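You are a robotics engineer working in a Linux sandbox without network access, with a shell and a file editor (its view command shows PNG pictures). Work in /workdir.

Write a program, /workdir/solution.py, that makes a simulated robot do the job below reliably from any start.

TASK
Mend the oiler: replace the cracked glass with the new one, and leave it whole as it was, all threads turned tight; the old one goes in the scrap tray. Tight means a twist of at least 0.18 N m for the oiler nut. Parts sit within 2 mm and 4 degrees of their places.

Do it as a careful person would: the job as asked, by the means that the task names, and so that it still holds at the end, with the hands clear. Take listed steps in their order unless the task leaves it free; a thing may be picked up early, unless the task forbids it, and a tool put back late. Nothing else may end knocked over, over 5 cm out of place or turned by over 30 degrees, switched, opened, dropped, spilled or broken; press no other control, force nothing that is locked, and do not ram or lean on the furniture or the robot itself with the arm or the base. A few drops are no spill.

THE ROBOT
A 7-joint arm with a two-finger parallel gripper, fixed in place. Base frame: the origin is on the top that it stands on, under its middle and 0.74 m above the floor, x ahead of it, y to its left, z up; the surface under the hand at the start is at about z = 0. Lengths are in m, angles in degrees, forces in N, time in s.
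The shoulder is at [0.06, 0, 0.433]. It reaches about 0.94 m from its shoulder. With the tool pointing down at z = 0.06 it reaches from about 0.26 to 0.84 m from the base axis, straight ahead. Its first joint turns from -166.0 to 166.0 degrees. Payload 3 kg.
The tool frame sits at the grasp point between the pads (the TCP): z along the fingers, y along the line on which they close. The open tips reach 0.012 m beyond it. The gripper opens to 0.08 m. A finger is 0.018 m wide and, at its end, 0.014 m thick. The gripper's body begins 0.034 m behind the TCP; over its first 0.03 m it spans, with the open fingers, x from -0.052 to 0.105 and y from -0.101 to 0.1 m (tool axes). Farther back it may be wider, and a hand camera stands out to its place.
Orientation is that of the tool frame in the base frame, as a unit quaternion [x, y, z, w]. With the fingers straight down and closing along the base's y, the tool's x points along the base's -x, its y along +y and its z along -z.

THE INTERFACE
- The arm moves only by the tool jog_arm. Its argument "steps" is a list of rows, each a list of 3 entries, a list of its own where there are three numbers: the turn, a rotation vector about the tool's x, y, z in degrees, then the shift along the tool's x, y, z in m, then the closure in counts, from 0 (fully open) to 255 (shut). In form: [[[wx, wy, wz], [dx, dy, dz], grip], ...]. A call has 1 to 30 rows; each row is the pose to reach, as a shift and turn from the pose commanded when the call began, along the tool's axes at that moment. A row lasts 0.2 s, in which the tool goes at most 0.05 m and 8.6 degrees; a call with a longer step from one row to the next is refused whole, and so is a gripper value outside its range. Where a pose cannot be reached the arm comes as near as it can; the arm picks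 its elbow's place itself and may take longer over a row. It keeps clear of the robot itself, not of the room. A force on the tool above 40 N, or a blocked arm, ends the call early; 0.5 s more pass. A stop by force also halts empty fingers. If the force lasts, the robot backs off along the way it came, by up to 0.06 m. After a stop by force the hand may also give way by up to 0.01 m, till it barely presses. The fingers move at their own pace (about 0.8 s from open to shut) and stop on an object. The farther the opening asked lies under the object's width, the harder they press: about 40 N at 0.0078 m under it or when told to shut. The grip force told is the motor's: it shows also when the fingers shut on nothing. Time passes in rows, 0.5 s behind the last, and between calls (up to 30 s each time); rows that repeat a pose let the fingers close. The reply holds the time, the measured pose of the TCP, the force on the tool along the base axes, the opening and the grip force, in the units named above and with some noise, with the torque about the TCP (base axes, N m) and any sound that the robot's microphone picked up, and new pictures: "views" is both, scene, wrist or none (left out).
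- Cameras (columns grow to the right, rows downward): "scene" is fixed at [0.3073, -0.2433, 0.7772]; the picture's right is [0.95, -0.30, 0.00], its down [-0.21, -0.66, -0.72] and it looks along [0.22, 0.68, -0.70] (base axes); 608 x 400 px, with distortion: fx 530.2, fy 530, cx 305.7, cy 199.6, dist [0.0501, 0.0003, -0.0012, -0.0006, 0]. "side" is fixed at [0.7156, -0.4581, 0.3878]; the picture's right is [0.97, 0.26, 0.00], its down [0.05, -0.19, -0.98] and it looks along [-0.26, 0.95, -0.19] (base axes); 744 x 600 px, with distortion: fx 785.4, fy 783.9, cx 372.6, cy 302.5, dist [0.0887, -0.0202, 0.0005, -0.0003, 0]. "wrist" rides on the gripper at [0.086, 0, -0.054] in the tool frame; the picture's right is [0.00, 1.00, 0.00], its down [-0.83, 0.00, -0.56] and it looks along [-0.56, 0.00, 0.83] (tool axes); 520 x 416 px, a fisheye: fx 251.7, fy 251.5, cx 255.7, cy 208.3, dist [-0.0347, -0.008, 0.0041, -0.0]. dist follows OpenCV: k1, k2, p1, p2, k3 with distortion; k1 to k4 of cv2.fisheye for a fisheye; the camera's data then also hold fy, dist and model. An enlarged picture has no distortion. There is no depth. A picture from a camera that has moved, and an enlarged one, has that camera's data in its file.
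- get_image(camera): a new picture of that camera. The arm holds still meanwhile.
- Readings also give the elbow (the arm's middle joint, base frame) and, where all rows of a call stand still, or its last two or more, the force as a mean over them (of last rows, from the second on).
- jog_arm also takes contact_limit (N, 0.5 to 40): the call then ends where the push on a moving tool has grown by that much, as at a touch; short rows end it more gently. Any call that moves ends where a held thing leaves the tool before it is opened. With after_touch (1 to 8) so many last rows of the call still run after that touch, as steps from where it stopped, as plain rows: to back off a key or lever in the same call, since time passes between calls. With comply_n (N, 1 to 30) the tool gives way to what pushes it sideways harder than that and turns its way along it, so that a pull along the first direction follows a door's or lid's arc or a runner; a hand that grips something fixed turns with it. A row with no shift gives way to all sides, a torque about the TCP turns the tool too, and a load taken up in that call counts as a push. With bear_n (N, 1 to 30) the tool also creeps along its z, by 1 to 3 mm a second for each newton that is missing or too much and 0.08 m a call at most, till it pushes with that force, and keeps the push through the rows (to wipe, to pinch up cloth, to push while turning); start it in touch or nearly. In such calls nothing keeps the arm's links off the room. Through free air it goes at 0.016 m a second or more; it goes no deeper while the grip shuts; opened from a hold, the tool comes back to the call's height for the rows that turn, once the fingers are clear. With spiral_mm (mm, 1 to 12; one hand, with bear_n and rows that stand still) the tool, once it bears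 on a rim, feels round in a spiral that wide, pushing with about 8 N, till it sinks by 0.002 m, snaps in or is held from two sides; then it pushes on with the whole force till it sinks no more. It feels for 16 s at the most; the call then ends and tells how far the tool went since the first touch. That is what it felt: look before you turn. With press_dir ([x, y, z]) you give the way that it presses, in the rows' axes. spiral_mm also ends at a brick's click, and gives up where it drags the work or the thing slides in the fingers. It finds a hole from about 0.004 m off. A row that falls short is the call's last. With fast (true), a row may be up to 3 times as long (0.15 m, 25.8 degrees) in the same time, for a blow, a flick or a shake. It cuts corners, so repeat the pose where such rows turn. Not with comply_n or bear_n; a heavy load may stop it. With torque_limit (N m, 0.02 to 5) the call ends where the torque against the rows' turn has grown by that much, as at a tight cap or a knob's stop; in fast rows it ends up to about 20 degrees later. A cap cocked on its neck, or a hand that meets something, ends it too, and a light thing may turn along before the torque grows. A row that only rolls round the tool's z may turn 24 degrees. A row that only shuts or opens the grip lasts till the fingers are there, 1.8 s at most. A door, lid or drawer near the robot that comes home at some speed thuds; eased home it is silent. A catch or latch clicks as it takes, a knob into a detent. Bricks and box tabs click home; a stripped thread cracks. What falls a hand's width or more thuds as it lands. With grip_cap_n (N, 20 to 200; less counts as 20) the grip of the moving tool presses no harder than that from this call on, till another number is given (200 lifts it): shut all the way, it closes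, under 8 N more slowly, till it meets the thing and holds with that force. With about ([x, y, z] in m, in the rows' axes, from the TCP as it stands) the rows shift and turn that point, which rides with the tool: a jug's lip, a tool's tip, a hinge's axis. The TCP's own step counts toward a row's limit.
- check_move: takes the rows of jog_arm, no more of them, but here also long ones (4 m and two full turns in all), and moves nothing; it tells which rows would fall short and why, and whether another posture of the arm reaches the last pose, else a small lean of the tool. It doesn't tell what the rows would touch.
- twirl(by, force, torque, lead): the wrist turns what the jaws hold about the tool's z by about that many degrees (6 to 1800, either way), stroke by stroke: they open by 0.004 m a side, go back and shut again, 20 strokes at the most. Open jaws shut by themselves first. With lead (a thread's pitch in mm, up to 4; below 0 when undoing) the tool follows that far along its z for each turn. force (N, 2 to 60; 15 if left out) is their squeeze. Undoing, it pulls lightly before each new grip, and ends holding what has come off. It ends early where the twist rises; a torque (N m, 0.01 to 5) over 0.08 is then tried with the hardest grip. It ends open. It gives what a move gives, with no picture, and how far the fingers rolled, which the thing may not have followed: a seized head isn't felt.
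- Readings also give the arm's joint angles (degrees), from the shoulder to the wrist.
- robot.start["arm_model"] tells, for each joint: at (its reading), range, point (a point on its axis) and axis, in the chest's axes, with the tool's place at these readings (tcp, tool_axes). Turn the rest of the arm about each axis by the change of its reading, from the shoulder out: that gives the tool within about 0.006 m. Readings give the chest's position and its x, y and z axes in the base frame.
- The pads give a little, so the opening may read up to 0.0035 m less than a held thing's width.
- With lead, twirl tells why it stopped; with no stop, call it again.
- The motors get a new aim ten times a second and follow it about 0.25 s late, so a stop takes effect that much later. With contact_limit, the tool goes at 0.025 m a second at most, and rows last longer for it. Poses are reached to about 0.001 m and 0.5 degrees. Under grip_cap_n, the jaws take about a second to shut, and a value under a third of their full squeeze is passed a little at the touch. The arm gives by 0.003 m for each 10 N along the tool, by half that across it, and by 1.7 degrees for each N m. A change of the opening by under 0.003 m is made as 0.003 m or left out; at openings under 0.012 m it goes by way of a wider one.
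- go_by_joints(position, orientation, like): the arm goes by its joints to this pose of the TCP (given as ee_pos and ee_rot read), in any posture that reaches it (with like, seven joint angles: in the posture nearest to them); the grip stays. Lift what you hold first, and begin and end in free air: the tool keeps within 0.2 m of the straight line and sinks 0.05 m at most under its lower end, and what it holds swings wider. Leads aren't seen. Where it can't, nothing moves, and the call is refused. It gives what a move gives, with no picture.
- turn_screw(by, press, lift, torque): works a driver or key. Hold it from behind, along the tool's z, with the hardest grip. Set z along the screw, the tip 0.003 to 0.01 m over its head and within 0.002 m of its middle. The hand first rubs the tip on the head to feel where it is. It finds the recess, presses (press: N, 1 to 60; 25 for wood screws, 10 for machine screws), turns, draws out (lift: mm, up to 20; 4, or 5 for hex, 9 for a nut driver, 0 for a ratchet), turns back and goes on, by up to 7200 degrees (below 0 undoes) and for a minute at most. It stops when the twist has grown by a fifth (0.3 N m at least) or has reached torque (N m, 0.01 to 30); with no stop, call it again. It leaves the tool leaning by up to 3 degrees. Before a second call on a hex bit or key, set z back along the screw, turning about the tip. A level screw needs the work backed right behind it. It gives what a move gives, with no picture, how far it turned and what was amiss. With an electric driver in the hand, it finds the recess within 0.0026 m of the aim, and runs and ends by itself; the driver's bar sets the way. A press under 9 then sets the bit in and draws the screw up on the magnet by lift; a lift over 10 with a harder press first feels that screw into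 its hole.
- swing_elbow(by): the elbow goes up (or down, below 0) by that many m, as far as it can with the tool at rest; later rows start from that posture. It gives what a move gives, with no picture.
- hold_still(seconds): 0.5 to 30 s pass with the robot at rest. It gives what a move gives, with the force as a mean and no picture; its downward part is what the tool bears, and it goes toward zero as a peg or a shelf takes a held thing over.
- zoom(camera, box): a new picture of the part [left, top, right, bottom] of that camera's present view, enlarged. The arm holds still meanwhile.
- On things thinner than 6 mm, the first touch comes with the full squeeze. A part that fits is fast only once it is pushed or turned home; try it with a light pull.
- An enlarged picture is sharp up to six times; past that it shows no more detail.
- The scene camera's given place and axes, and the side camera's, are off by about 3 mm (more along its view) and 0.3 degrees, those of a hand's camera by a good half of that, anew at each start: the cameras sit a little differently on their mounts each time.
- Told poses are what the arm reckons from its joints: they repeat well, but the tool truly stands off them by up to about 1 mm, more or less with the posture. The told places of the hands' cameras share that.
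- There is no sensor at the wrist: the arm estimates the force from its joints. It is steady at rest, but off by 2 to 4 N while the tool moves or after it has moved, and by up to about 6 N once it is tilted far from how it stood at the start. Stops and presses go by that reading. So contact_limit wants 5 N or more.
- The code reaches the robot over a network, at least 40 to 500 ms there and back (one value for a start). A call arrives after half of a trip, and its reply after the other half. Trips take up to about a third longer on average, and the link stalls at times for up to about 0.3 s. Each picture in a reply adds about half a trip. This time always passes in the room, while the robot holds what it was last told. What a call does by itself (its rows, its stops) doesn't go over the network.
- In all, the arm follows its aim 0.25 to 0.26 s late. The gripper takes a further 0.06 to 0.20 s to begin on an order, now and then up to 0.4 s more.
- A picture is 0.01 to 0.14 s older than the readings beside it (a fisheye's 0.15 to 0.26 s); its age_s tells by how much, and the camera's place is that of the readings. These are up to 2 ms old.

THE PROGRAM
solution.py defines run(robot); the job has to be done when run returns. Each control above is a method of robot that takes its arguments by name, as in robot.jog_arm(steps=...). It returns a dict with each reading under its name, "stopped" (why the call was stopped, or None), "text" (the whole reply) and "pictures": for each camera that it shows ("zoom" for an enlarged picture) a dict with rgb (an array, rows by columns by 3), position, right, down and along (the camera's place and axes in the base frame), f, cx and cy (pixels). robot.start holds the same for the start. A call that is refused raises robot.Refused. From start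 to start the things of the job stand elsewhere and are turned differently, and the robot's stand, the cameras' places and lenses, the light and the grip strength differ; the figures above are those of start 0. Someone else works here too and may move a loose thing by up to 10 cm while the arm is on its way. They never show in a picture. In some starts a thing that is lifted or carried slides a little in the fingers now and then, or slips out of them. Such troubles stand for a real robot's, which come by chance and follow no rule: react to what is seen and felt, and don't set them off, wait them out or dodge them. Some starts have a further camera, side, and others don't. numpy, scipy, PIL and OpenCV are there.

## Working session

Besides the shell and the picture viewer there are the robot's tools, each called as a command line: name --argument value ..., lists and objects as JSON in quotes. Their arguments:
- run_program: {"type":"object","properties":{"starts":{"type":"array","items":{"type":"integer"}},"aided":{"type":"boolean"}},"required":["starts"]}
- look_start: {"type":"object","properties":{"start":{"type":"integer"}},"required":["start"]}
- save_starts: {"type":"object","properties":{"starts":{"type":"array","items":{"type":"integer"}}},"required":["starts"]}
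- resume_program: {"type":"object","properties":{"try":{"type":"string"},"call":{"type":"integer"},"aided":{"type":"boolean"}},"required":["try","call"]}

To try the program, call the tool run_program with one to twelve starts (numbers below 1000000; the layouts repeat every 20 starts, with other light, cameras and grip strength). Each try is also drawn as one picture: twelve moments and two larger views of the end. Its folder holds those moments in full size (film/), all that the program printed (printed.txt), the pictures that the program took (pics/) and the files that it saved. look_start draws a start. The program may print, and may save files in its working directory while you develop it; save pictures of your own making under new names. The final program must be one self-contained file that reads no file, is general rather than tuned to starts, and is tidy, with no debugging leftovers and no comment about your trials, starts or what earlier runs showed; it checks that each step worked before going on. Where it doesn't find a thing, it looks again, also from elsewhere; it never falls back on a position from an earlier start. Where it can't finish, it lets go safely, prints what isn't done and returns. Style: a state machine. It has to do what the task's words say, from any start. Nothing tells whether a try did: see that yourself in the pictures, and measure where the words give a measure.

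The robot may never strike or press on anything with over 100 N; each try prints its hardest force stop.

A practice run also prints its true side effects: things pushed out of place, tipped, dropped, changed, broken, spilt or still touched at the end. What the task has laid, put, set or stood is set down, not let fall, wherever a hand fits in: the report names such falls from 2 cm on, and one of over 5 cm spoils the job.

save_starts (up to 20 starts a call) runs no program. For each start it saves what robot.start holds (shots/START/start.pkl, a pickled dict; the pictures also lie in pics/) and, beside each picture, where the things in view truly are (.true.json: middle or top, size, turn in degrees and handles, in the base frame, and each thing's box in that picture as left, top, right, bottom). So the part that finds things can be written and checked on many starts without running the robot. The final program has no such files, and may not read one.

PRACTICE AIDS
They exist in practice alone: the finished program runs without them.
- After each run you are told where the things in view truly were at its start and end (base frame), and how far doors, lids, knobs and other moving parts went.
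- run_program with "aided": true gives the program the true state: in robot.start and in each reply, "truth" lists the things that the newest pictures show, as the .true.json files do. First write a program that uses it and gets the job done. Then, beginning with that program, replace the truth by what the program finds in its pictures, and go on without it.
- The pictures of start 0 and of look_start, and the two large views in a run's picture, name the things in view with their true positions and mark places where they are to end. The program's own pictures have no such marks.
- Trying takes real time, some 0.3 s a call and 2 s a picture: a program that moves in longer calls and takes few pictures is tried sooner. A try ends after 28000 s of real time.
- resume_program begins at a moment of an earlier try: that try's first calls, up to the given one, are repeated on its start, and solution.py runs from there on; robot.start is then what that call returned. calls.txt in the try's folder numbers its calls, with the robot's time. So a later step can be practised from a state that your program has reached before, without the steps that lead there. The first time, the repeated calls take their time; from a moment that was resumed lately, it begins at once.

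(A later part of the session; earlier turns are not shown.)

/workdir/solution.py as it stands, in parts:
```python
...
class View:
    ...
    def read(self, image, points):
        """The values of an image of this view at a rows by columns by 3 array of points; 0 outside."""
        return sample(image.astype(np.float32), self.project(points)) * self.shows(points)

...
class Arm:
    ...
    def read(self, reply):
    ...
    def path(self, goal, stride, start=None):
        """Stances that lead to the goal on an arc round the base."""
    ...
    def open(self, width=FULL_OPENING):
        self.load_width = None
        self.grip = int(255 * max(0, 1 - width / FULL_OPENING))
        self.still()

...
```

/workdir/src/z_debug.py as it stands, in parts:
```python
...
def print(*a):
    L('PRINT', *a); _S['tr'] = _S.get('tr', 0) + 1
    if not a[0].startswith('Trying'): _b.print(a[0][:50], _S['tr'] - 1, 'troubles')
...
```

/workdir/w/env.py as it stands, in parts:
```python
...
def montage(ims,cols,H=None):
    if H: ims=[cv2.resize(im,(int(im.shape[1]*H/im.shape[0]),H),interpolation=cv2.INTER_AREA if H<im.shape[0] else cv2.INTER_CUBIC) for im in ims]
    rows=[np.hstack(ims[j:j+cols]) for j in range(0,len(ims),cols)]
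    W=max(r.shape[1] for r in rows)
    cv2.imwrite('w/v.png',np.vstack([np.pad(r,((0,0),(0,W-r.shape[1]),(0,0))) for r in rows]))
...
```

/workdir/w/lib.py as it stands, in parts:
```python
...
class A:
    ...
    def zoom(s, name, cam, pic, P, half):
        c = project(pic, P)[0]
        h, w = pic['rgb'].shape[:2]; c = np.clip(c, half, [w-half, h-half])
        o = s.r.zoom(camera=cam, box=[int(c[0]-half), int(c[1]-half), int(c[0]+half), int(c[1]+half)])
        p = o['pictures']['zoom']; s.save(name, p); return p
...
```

run_program --starts '[5000,5001,5002,5003,5004,5005,5006,5007,5008,5009]'

```text
start 5000: the program ran to its end; ended at 812 s after 354 calls; force stops 0; side effects: none; picture: runs/082_start5000/film.png
truly, at the start (base frame, m): glass middle [0.751, 0.271, 0.028], turned -65.0 degrees; oiler cover middle [0.55, 0.228, 0.128], turned 0.0 degrees; oiler nut middle [0.55, 0.228, 0.147], turned 0.0 degrees; cracked glass middle [0.55, 0.228, 0.096], turned 0.0 degrees; scrap tray top [0.45, 0.384, 0.004], turned 0.0 degrees; scrap tray middle [0.45, 0.384, 0.011], turned 0.0 degrees
truly, at the end (base frame, m): glass middle [0.55, 0.228, 0.096], turned -88.0 degrees; oiler cover middle [0.55, 0.228, 0.128], turned -1.0 degrees; oiler nut middle [0.55, 0.228, 0.147], turned 4.0 degrees; cracked glass middle [0.452, 0.384, 0.032], turned 80.0 degrees; scrap tray top [0.45, 0.384, 0.004], turned 0.0 degrees; scrap tray middle [0.45, 0.384, 0.011], turned 0.0 degrees
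Trying to seat the new glass: the part has slipped out of the fingers.
Trying to seat the new glass: the part has slipped out of the fingers.
The oiler is mended, its nut took 0.28 N m, and the old glass is in the tray.

start 5001: the program ran to its end; ended at 800 s after 298 calls; force stops 0; side effects: none; picture: runs/082_start5001/film.png
truly, at the start (base frame, m): glass middle [0.5, 0.297, 0.028], turned 47.0 degrees; oiler cover middle [0.409, 0.369, 0.128], turned -135.0 degrees; oiler nut middle [0.409, 0.369, 0.147], turned -135.0 degrees; cracked glass middle [0.409, 0.369, 0.096], turned -135.0 degrees; scrap tray top [0.436, 0.519, 0.004], turned -172.0 degrees
truly, at the end (base frame, m): glass middle [0.409, 0.369, 0.096], turned 47.0 degrees; oiler cover middle [0.409, 0.37, 0.128], turned -153.0 degrees; oiler nut middle [0.409, 0.369, 0.147], turned -40.0 degrees; cracked glass middle [0.44, 0.518, 0.032], turned -135.0 degrees; scrap tray top [0.436, 0.519, 0.004], turned -172.0 degrees; scrap tray middle [0.436, 0.519, 0.011], turned -172.0 degrees
The oiler is mended, its nut took 0.30 N m, and the old glass is in the tray.

start 5002: the program ran to its end; ended at 686 s after 270 calls; force stops 0; side effects: none; picture: runs/082_start5002/film.png
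truly, at the start (base frame, m): glass middle [0.727, 0.184, 0.028], turned 72.0 degrees; oiler cover middle [0.55, 0.178, 0.128], turned 0.0 degrees; oiler nut middle [0.55, 0.178, 0.147], turned 0.0 degrees; cracked glass middle [0.55, 0.178, 0.096], turned 0.0 degrees; scrap tray top [0.302, 0.209, 0.004], turned 28.0 degrees; scrap tray middle [0.302, 0.209, 0.011], turned 28.0 degrees
truly, at the end (base frame, m): glass middle [0.55, 0.178, 0.096], turned 69.0 degrees; oiler cover middle [0.551, 0.178, 0.128], turned 0.0 degrees; oiler nut middle [0.55, 0.178, 0.147], turned 39.0 degrees; cracked glass middle [0.309, 0.21, 0.032], turned 56.0 degrees; scrap tray top [0.302, 0.209, 0.004], turned 28.0 degrees; scrap tray middle [0.302, 0.209, 0.011], turned 28.0 degrees
The oiler is mended, its nut took 0.31 N m, and the old glass is in the tray.

start 5003: the program ran to its end; ended at 736 s after 287 calls; force stops 0; side effects: none; picture: runs/082_start5003/film.png
truly, at the start (base frame, m): glass middle [0.42, 0.271, 0.028], turned 115.0 degrees; oiler cover middle [0.5, 0.178, 0.128], turned 0.0 degrees; oiler nut middle [0.5, 0.178, 0.147], turned 0.0 degrees; cracked glass middle [0.5, 0.178, 0.096], turned 0.0 degrees; scrap tray top [0.345, 0.088, 0.004], turned -15.0 degrees; scrap tray middle [0.345, 0.088, 0.011], turned -15.0 degrees
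truly, at the end (base frame, m): glass middle [0.5, 0.178, 0.096], turned 115.0 degrees; oiler cover middle [0.501, 0.178, 0.128], turned 0.0 degrees; oiler nut middle [0.5, 0.178, 0.147], turned -101.0 degrees; cracked glass middle [0.351, 0.089, 0.032], turned -2.0 degrees; scrap tray top [0.345, 0.088, 0.004], turned -15.0 degrees; scrap tray middle [0.345, 0.088, 0.011], turned -15.0 degrees
Trying to set the nut on its thread: the part has slipped out of the fingers.
The oiler is mended, its nut took 0.32 N m, and the old glass is in the tray.

start 5004: the program ran to its end; ended at 785 s after 343 calls; force stops 0; side effects: none; picture: runs/082_start5004/film.png
truly, at the start (base frame, m): glass middle [0.551, -0.015, 0.028], turned 128.0 degrees; oiler cover middle [0.55, 0.178, 0.128], turned 0.0 degrees; oiler nut middle [0.55, 0.178, 0.147], turned 0.0 degrees; cracked glass middle [0.55, 0.178, 0.096], turned 0.0 degrees; scrap tray top [0.473, 0.316, 0.004], turned -2.0 degrees
truly, at the end (base frame, m): glass middle [0.55, 0.178, 0.096], turned 140.0 degrees; oiler cover middle [0.549, 0.178, 0.128], turned 1.0 degrees; oiler nut middle [0.55, 0.178, 0.147], turned 7.0 degrees; cracked glass middle [0.477, 0.313, 0.032], turned 0.0 degrees; scrap tray top [0.473, 0.316, 0.004], turned -2.0 degrees; scrap tray middle [0.473, 0.316, 0.011], turned -2.0 degrees
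Trying to seat the new glass: the part has slipped out of the fingers.
The oiler is mended, its nut took 0.32 N m, and the old glass is in the tray.

start 5005: the program ran to its end; ended at 812 s after 280 calls; force stops 0; side effects: none; picture: runs/082_start5005/film.png
truly, at the start (base frame, m): glass middle [0.329, 0.236, 0.028], turned 49.0 degrees; oiler cover middle [0.409, 0.369, 0.128], turned -135.0 degrees; oiler nut middle [0.409, 0.369, 0.147], turned -135.0 degrees; cracked glass middle [0.409, 0.369, 0.096], turned -135.0 degrees; scrap tray top [0.548, 0.542, 0.004], turned -100.0 degrees
truly, at the end (base frame, m): glass middle [0.409, 0.369, 0.096], turned 45.0 degrees; oiler cover middle [0.409, 0.37, 0.128], turned -153.0 degrees; oiler nut middle [0.409, 0.369, 0.147], turned -35.0 degrees; cracked glass middle [0.548, 0.542, 0.032], turned -135.0 degrees; scrap tray top [0.548, 0.542, 0.004], turned -100.0 degrees; scrap tray middle [0.548, 0.542, 0.011], turned -100.0 degrees
The oiler is mended, its nut took 0.28 N m, and the old glass is in the tray.

start 5006: the program ran to its end; ended at 765 s after 296 calls; force stops 0; side effects: none; picture: runs/082_start5006/film.png
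truly, at the start (base frame, m): glass middle [0.302, 0.504, 0.028], turned 34.0 degrees; oiler cover middle [0.157, 0.479, 0.128], turned 45.0 degrees; oiler nut middle [0.157, 0.479, 0.147], turned 45.0 degrees; cracked glass middle [0.157, 0.479, 0.096], turned 45.0 degrees; scrap tray top [0.104, 0.305, 0.004], turned 40.0 degrees; scrap tray middle [0.104, 0.305, 0.011], turned 40.0 degrees
truly, at the end (base frame, m): glass middle [0.157, 0.48, 0.096], turned 31.0 degrees; oiler cover middle [0.157, 0.48, 0.128], turned 46.0 degrees; oiler nut middle [0.157, 0.479, 0.147], turned 132.0 degrees; cracked glass middle [0.106, 0.311, 0.032], turned 77.0 degrees; scrap tray top [0.104, 0.305, 0.004], turned 40.0 degrees; scrap tray middle [0.104, 0.305, 0.011], turned 40.0 degrees
The oiler is mended, its nut took 0.32 N m, and the old glass is in the tray.

start 5007: the program ran to its end; ended at 683 s after 264 calls; force stops 0; side effects: none; picture: runs/082_start5007/film.png
truly, at the start (base frame, m): glass middle [0.538, 0.36, 0.028], turned -76.0 degrees; oiler cover middle [0.479, 0.228, 0.128], turned -135.0 degrees; oiler nut middle [0.479, 0.228, 0.147], turned -135.0 degrees; cracked glass middle [0.479, 0.228, 0.096], turned -135.0 degrees; scrap tray top [0.671, 0.305, 0.004], turned -162.0 degrees; folding rule middle [0.43, -0.345, 0.017], turned -128.0 degrees
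truly, at the end (base frame, m): glass middle [0.48, 0.228, 0.096], turned -76.0 degrees; oiler cover middle [0.48, 0.227, 0.128], turned -161.0 degrees; oiler nut middle [0.479, 0.228, 0.147], turned -10.0 degrees; cracked glass middle [0.672, 0.3, 0.032], turned -142.0 degrees; scrap tray top [0.671, 0.305, 0.004], turned -162.0 degrees; scrap tray middle [0.671, 0.305, 0.011], turned -162.0 degrees
The oiler is mended, its nut took 0.27 N m, and the old glass is in the tray.

start 5008: the program ran to its end; ended at 679 s after 282 calls; force stops 0; side effects: none; picture: runs/082_start5008/film.png
truly, at the start (base frame, m): glass middle [0.264, 0.389, 0.028], turned -93.0 degrees; oiler cover middle [0.409, 0.369, 0.128], turned -135.0 degrees; oiler nut middle [0.409, 0.369, 0.147], turned -135.0 degrees; cracked glass middle [0.409, 0.369, 0.096], turned -135.0 degrees; scrap tray top [0.51, 0.533, 0.004], turned -137.0 degrees
truly, at the end (base frame, m): glass middle [0.409, 0.369, 0.096], turned -93.0 degrees; oiler cover middle [0.408, 0.369, 0.128], turned -142.0 degrees; oiler nut middle [0.409, 0.369, 0.147], turned -37.0 degrees; cracked glass middle [0.513, 0.527, 0.032], turned -135.0 degrees; scrap tray top [0.51, 0.533, 0.004], turned -137.0 degrees; scrap tray middle [0.51, 0.533, 0.011], turned -137.0 degrees
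The oiler is mended, its nut took 0.30 N m, and the old glass is in the tray.

start 5009: the program ran to its end; ended at 679 s after 292 calls; force stops 0; side effects: none; picture: runs/082_start5009/film.png
truly, at the start (base frame, m): glass middle [0.239, 0.239, 0.028], turned -33.0 degrees; oiler cover middle [0.409, 0.298, 0.128], turned -135.0 degrees; oiler nut middle [0.409, 0.298, 0.147], turned -135.0 degrees; cracked glass middle [0.409, 0.298, 0.096], turned -135.0 degrees; scrap tray top [0.613, 0.337, 0.004], turned -98.0 degrees
truly, at the end (base frame, m): glass middle [0.408, 0.298, 0.096], turned -33.0 degrees; oiler cover middle [0.408, 0.298, 0.128], turned -154.0 degrees; oiler nut middle [0.409, 0.298, 0.147], turned 166.0 degrees; cracked glass middle [0.607, 0.333, 0.032], turned -141.0 degrees; scrap tray top [0.613, 0.337, 0.004], turned -98.0 degrees; scrap tray middle [0.613, 0.337, 0.011], turned -98.0 degrees
The oiler is mended, its nut took 0.28 N m, and the old glass is in the tray.
```

run_program --starts '[5010,5011,5012,5013,5014,5015,5016,5017,5018,5019]'

```text
start 5010: the program ran to its end; ended at 748 s after 293 calls; force stops 0; side effects: none; picture: runs/083_start5010/film.png
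truly, at the start (base frame, m): glass middle [0.189, 0.335, 0.028], turned -76.0 degrees; oiler cover middle [0.197, 0.44, 0.128], turned -135.0 degrees; oiler nut middle [0.197, 0.44, 0.147], turned -135.0 degrees; cracked glass middle [0.197, 0.44, 0.096], turned -135.0 degrees; scrap tray top [0.41, 0.447, 0.004], turned -125.0 degrees
truly, at the end (base frame, m): glass middle [0.197, 0.44, 0.096], turned -80.0 degrees; oiler cover middle [0.197, 0.44, 0.128], turned -112.0 degrees; oiler nut middle [0.197, 0.44, 0.147], turned 137.0 degrees; cracked glass middle [0.407, 0.447, 0.032], turned -156.0 degrees; scrap tray top [0.41, 0.447, 0.004], turned -125.0 degrees; scrap tray middle [0.41, 0.447, 0.011], turned -125.0 degrees
Trying to put the cracked glass in the scrap tray: the part has slipped out of the fingers.
The oiler is mended, its nut took 0.31 N m, and the old glass is in the tray.

start 5011: the program ran to its end; ended at 714 s after 269 calls; force stops 0; side effects: none; picture: runs/083_start5011/film.png
truly, at the start (base frame, m): glass middle [0.339, 0.603, 0.028], turned 173.0 degrees; oiler cover middle [0.228, 0.55, 0.128], turned -90.0 degrees; oiler nut middle [0.228, 0.55, 0.147], turned -90.0 degrees; cracked glass middle [0.228, 0.55, 0.096], turned -90.0 degrees; scrap tray top [0.203, 0.752, 0.004], turned -69.0 degrees
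truly, at the end (base frame, m): glass middle [0.228, 0.55, 0.096], turned 173.0 degrees; oiler cover middle [0.228, 0.55, 0.128], turned -91.0 degrees; oiler nut middle [0.228, 0.55, 0.147], turned -173.0 degrees; cracked glass middle [0.212, 0.742, 0.032], turned -90.0 degrees; scrap tray top [0.203, 0.752, 0.004], turned -69.0 degrees; scrap tray middle [0.203, 0.752, 0.011], turned -69.0 degrees
The oiler is mended, its nut took 0.32 N m, and the old glass is in the tray.

start 5012: the program ran to its end; ended at 714 s after 256 calls; force stops 0; side effects: none; picture: runs/083_start5012/film.png
truly, at the start (base frame, m): glass middle [0.33, 0.545, 0.028], turned 72.0 degrees; oiler cover middle [0.128, 0.55, 0.128], turned -90.0 degrees; oiler nut middle [0.128, 0.55, 0.147], turned -90.0 degrees; cracked glass middle [0.128, 0.55, 0.096], turned -90.0 degrees; scrap tray top [0.13, 0.783, 0.004], turned -73.0 degrees
truly, at the end (base frame, m): glass middle [0.128, 0.55, 0.096], turned 72.0 degrees; oiler cover middle [0.128, 0.549, 0.128], turned -91.0 degrees; oiler nut middle [0.128, 0.55, 0.147], turned -41.0 degrees; cracked glass middle [0.132, 0.781, 0.032], turned -24.0 degrees; scrap tray top [0.13, 0.783, 0.004], turned -73.0 degrees; scrap tray middle [0.13, 0.783, 0.011], turned -73.0 degrees
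The oiler is mended, its nut took 0.34 N m, and the old glass is in the tray.

start 5013: the program ran to its end; ended at 716 s after 294 calls; force stops 0; side effects: none; picture: runs/083_start5013/film.png
truly, at the start (base frame, m): glass middle [0.686, 0.124, 0.028], turned -3.0 degrees; oiler cover middle [0.55, 0.072, 0.128], turned 180.0 degrees; oiler nut middle [0.55, 0.072, 0.147], turned 180.0 degrees; cracked glass middle [0.55, 0.072, 0.096], turned 180.0 degrees; scrap tray top [0.727, 0.006, 0.004], turned -178.0 degrees; scrap tray middle [0.727, 0.006, 0.011], turned -178.0 degrees
truly, at the end (base frame, m): glass middle [0.55, 0.072, 0.096], turned -3.0 degrees; oiler cover middle [0.55, 0.072, 0.128], turned 150.0 degrees; oiler nut middle [0.55, 0.072, 0.147], turned 58.0 degrees; cracked glass middle [0.723, 0.006, 0.032], turned 177.0 degrees; scrap tray top [0.727, 0.006, 0.004], turned -178.0 degrees; scrap tray middle [0.727, 0.006, 0.011], turned -178.0 degrees
Trying to set the nut on its thread: the fingers did not close on the nut.
The oiler is mended, its nut took 0.29 N m, and the old glass is in the tray.

start 5014: the program ran to its end; ended at 676 s after 290 calls; force stops 0; side effects: none; picture: runs/083_start5014/film.png
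truly, at the start (base frame, m): glass middle [0.593, 0.304, 0.028], turned 34.0 degrees; oiler cover middle [0.55, 0.178, 0.128], turned 0.0 degrees; oiler nut middle [0.55, 0.178, 0.147], turned 0.0 degrees; cracked glass middle [0.55, 0.178, 0.096], turned 0.0 degrees; scrap tray top [0.435, 0.309, 0.004], turned -35.0 degrees
truly, at the end (base frame, m): glass middle [0.55, 0.178, 0.096], turned 37.0 degrees; oiler cover middle [0.549, 0.178, 0.128], turned -2.0 degrees; oiler nut middle [0.55, 0.178, 0.147], turned -149.0 degrees; cracked glass middle [0.441, 0.296, 0.032], turned 0.0 degrees; scrap tray top [0.435, 0.309, 0.004], turned -35.0 degrees; scrap tray middle [0.435, 0.309, 0.011], turned -35.0 degrees
The oiler is mended, its nut took 0.30 N m, and the old glass is in the tray.

start 5015: the program ran to its end; ended at 717 s after 290 calls; force stops 0; side effects: none; picture: runs/083_start5015/film.png
truly, at the start (base frame, m): glass middle [0.522, 0.289, 0.028], turned -117.0 degrees; oiler cover middle [0.55, 0.178, 0.128], turned 0.0 degrees; oiler nut middle [0.55, 0.178, 0.147], turned 0.0 degrees; cracked glass middle [0.55, 0.178, 0.096], turned 0.0 degrees; scrap tray top [0.303, 0.225, 0.004], turned -21.0 degrees
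truly, at the end (base frame, m): glass middle [0.55, 0.178, 0.096], turned -117.0 degrees; oiler cover middle [0.55, 0.177, 0.128], turned 1.0 degrees; oiler nut middle [0.55, 0.178, 0.147], turned 57.0 degrees; cracked glass middle [0.305, 0.224, 0.032], turned 60.0 degrees; scrap tray top [0.303, 0.225, 0.004], turned -21.0 degrees; scrap tray middle [0.303, 0.225, 0.011], turned -21.0 degrees
The oiler is mended, its nut took 0.34 N m, and the old glass is in the tray.

start 5016: the program ran to its end; ended at 674 s after 271 calls; force stops 0; side effects: none; picture: runs/083_start5016/film.png
truly, at the start (base frame, m): glass middle [0.485, 0.322, 0.028], turned -35.0 degrees; oiler cover middle [0.45, 0.178, 0.128], turned 0.0 degrees; oiler nut middle [0.45, 0.178, 0.147], turned 0.0 degrees; cracked glass middle [0.45, 0.178, 0.096], turned 0.0 degrees; scrap tray top [0.248, 0.261, 0.004], turned 12.0 degrees; parts bin middle [-0.03, 0.528, 0.063], turned 88.0 degrees
truly, at the end (base frame, m): glass middle [0.45, 0.178, 0.096], turned -35.0 degrees; oiler cover middle [0.451, 0.178, 0.128], turned -1.0 degrees; oiler nut middle [0.45, 0.178, 0.147], turned 48.0 degrees; cracked glass middle [0.259, 0.25, 0.032], turned 30.0 degrees; scrap tray top [0.248, 0.261, 0.004], turned 12.0 degrees; scrap tray middle [0.248, 0.261, 0.011], turned 12.0 degrees
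The oiler is mended, its nut took 0.38 N m, and the old glass is in the tray.

start 5017: the program ran to its end; ended at 759 s after 279 calls; force stops 0; side effects: none; picture: runs/083_start5017/film.png
truly, at the start (base frame, m): glass middle [0.664, 0.2, 0.028], turned 78.0 degrees; oiler cover middle [0.55, 0.128, 0.128], turned 0.0 degrees; oiler nut middle [0.55, 0.128, 0.147], turned 0.0 degrees; cracked glass middle [0.55, 0.128, 0.096], turned 0.0 degrees; scrap tray top [0.433, 0.285, 0.004], turned 9.0 degrees
truly, at the end (base frame, m): glass middle [0.55, 0.128, 0.096], turned 79.0 degrees; oiler cover middle [0.549, 0.128, 0.128], turned 0.0 degrees; oiler nut middle [0.55, 0.128, 0.147], turned 73.0 degrees; cracked glass middle [0.435, 0.282, 0.032], turned 12.0 degrees; scrap tray top [0.433, 0.285, 0.004], turned 9.0 degrees; scrap tray middle [0.433, 0.285, 0.011], turned 9.0 degrees
The oiler is mended, its nut took 0.28 N m, and the old glass is in the tray.

start 5018: the program ran to its end; ended at 703 s after 271 calls; force stops 0; side effects: none; picture: runs/083_start5018/film.png
truly, at the start (base frame, m): glass middle [0.411, 0.508, 0.028], turned -135.0 degrees; oiler cover middle [0.227, 0.48, 0.128], turned 45.0 degrees; oiler nut middle [0.227, 0.48, 0.147], turned 45.0 degrees; cracked glass middle [0.227, 0.48, 0.096], turned 45.0 degrees; scrap tray top [0.069, 0.471, 0.004], turned 47.0 degrees; scrap tray middle [0.069, 0.471, 0.011], turned 47.0 degrees
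truly, at the end (base frame, m): glass middle [0.228, 0.48, 0.096], turned -136.0 degrees; oiler cover middle [0.228, 0.48, 0.128], turned 27.0 degrees; oiler nut middle [0.227, 0.48, 0.147], turned 133.0 degrees; cracked glass middle [0.074, 0.474, 0.032], turned 45.0 degrees; scrap tray top [0.069, 0.471, 0.004], turned 47.0 degrees; scrap tray middle [0.069, 0.471, 0.011], turned 47.0 degrees
The oiler is mended, its nut took 0.28 N m, and the old glass is in the tray.

start 5019: the program ran to its end; ended at 679 s after 280 calls; force stops 0; side effects: none; picture: runs/083_start5019/film.png
truly, at the start (base frame, m): glass middle [0.09, 0.553, 0.028], turned -9.0 degrees; oiler cover middle [0.228, 0.409, 0.128], turned 45.0 degrees; oiler nut middle [0.228, 0.409, 0.147], turned 45.0 degrees; cracked glass middle [0.228, 0.409, 0.096], turned 45.0 degrees; scrap tray top [0.075, 0.302, 0.004], turned 44.0 degrees; scrap tray middle [0.075, 0.302, 0.011], turned 44.0 degrees
truly, at the end (base frame, m): glass middle [0.228, 0.409, 0.096], turned -28.0 degrees; oiler cover middle [0.227, 0.409, 0.128], turned 14.0 degrees; oiler nut middle [0.228, 0.409, 0.147], turned 100.0 degrees; cracked glass middle [0.079, 0.312, 0.032], turned 105.0 degrees; scrap tray top [0.075, 0.302, 0.004], turned 44.0 degrees; scrap tray middle [0.075, 0.302, 0.011], turned 44.0 degrees
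The oiler is mended, its nut took 0.30 N m, and the old glass is in the tray.
```

View /workdir/runs/082_start5000/film.png

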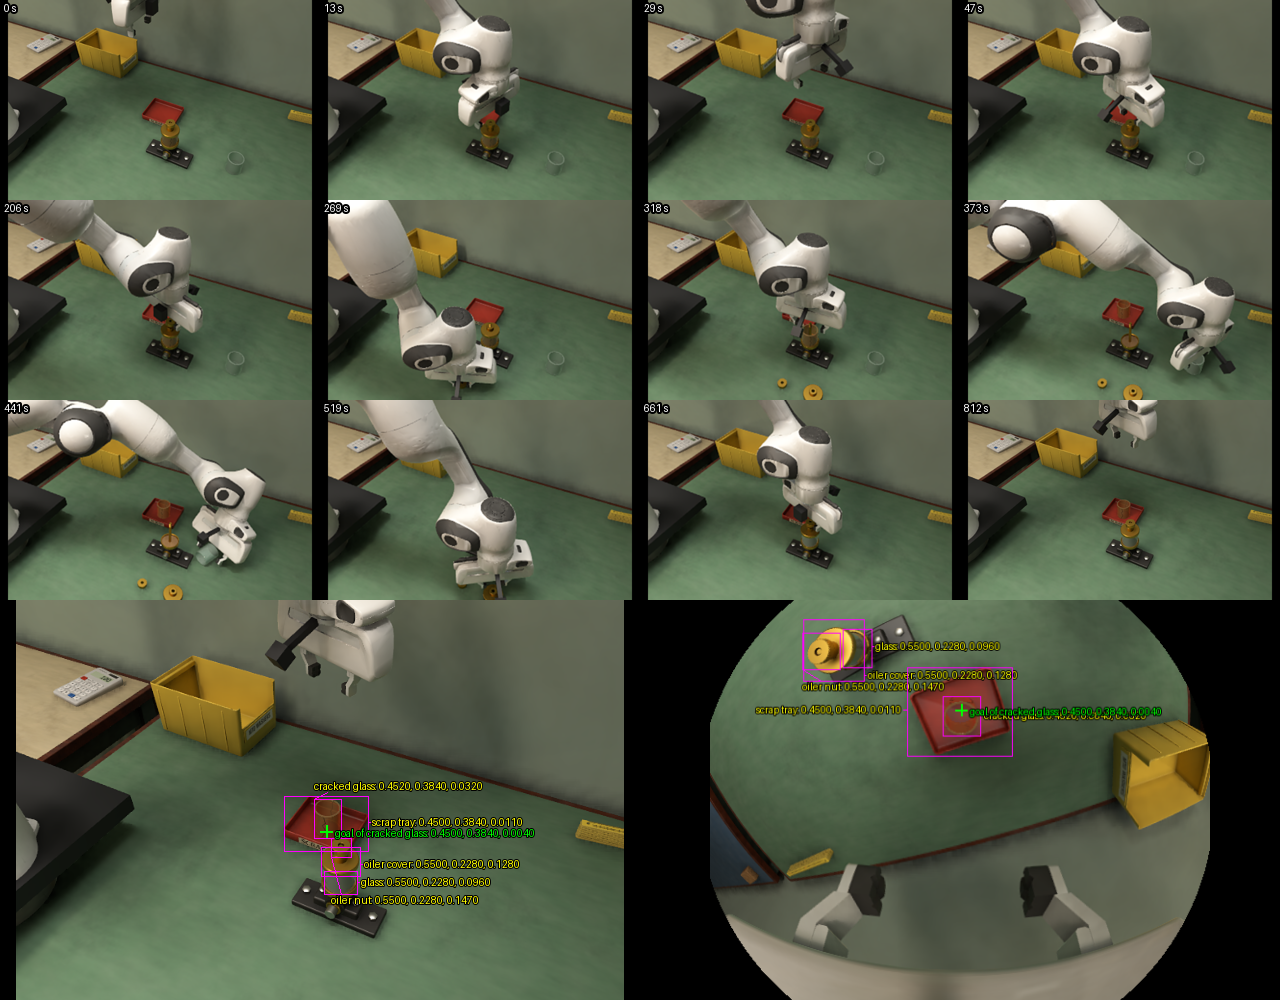

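```bash
cd /workdir && cmp solution.py w/final_v2.py && cmp solution.py runs/083_start5019/solution.py && echo same && python3 - <<'E'
exec(open('w/env.py').read())
ims=[cv2.imread(sorted(glob.glob(d+'/film/*'))[-1]) for d in sorted(glob.glob('runs/083_*'))]
print(sorted(os.listdir('runs/083_start5010/film'))[-4:])
z=[f for f in sorted(glob.glob('runs/083_start5013/pics/*zoom.png')) if 175<int(os.path.basename(f)[:3])<235]
print([os.path.basename(f) for f in z])
montage(ims+[cv2.imread(f) for f in z[:6]],4,240)
E
```

```text
same
['08_413s.png', '09_486s.png', '10_602s.png', '11_748s.png']
['179_zoom.png', '191_zoom.png', '198_zoom.png', '202_zoom.png', '209_zoom.png', '224_zoom.png', '231_zoom.png']
```

View /workdir/w/v.png

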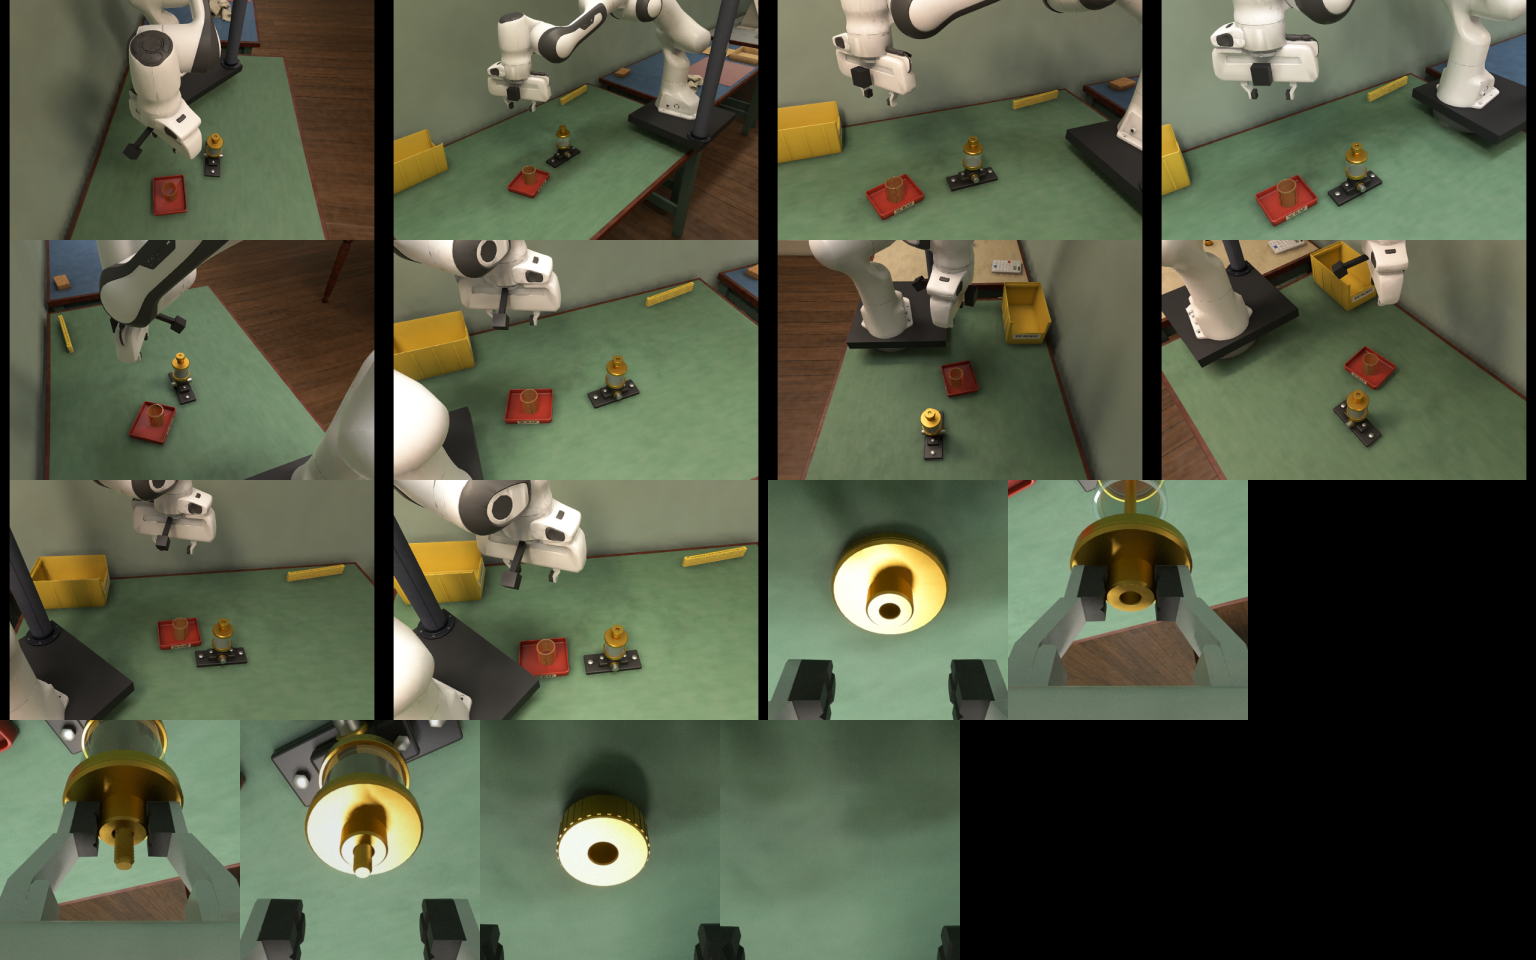

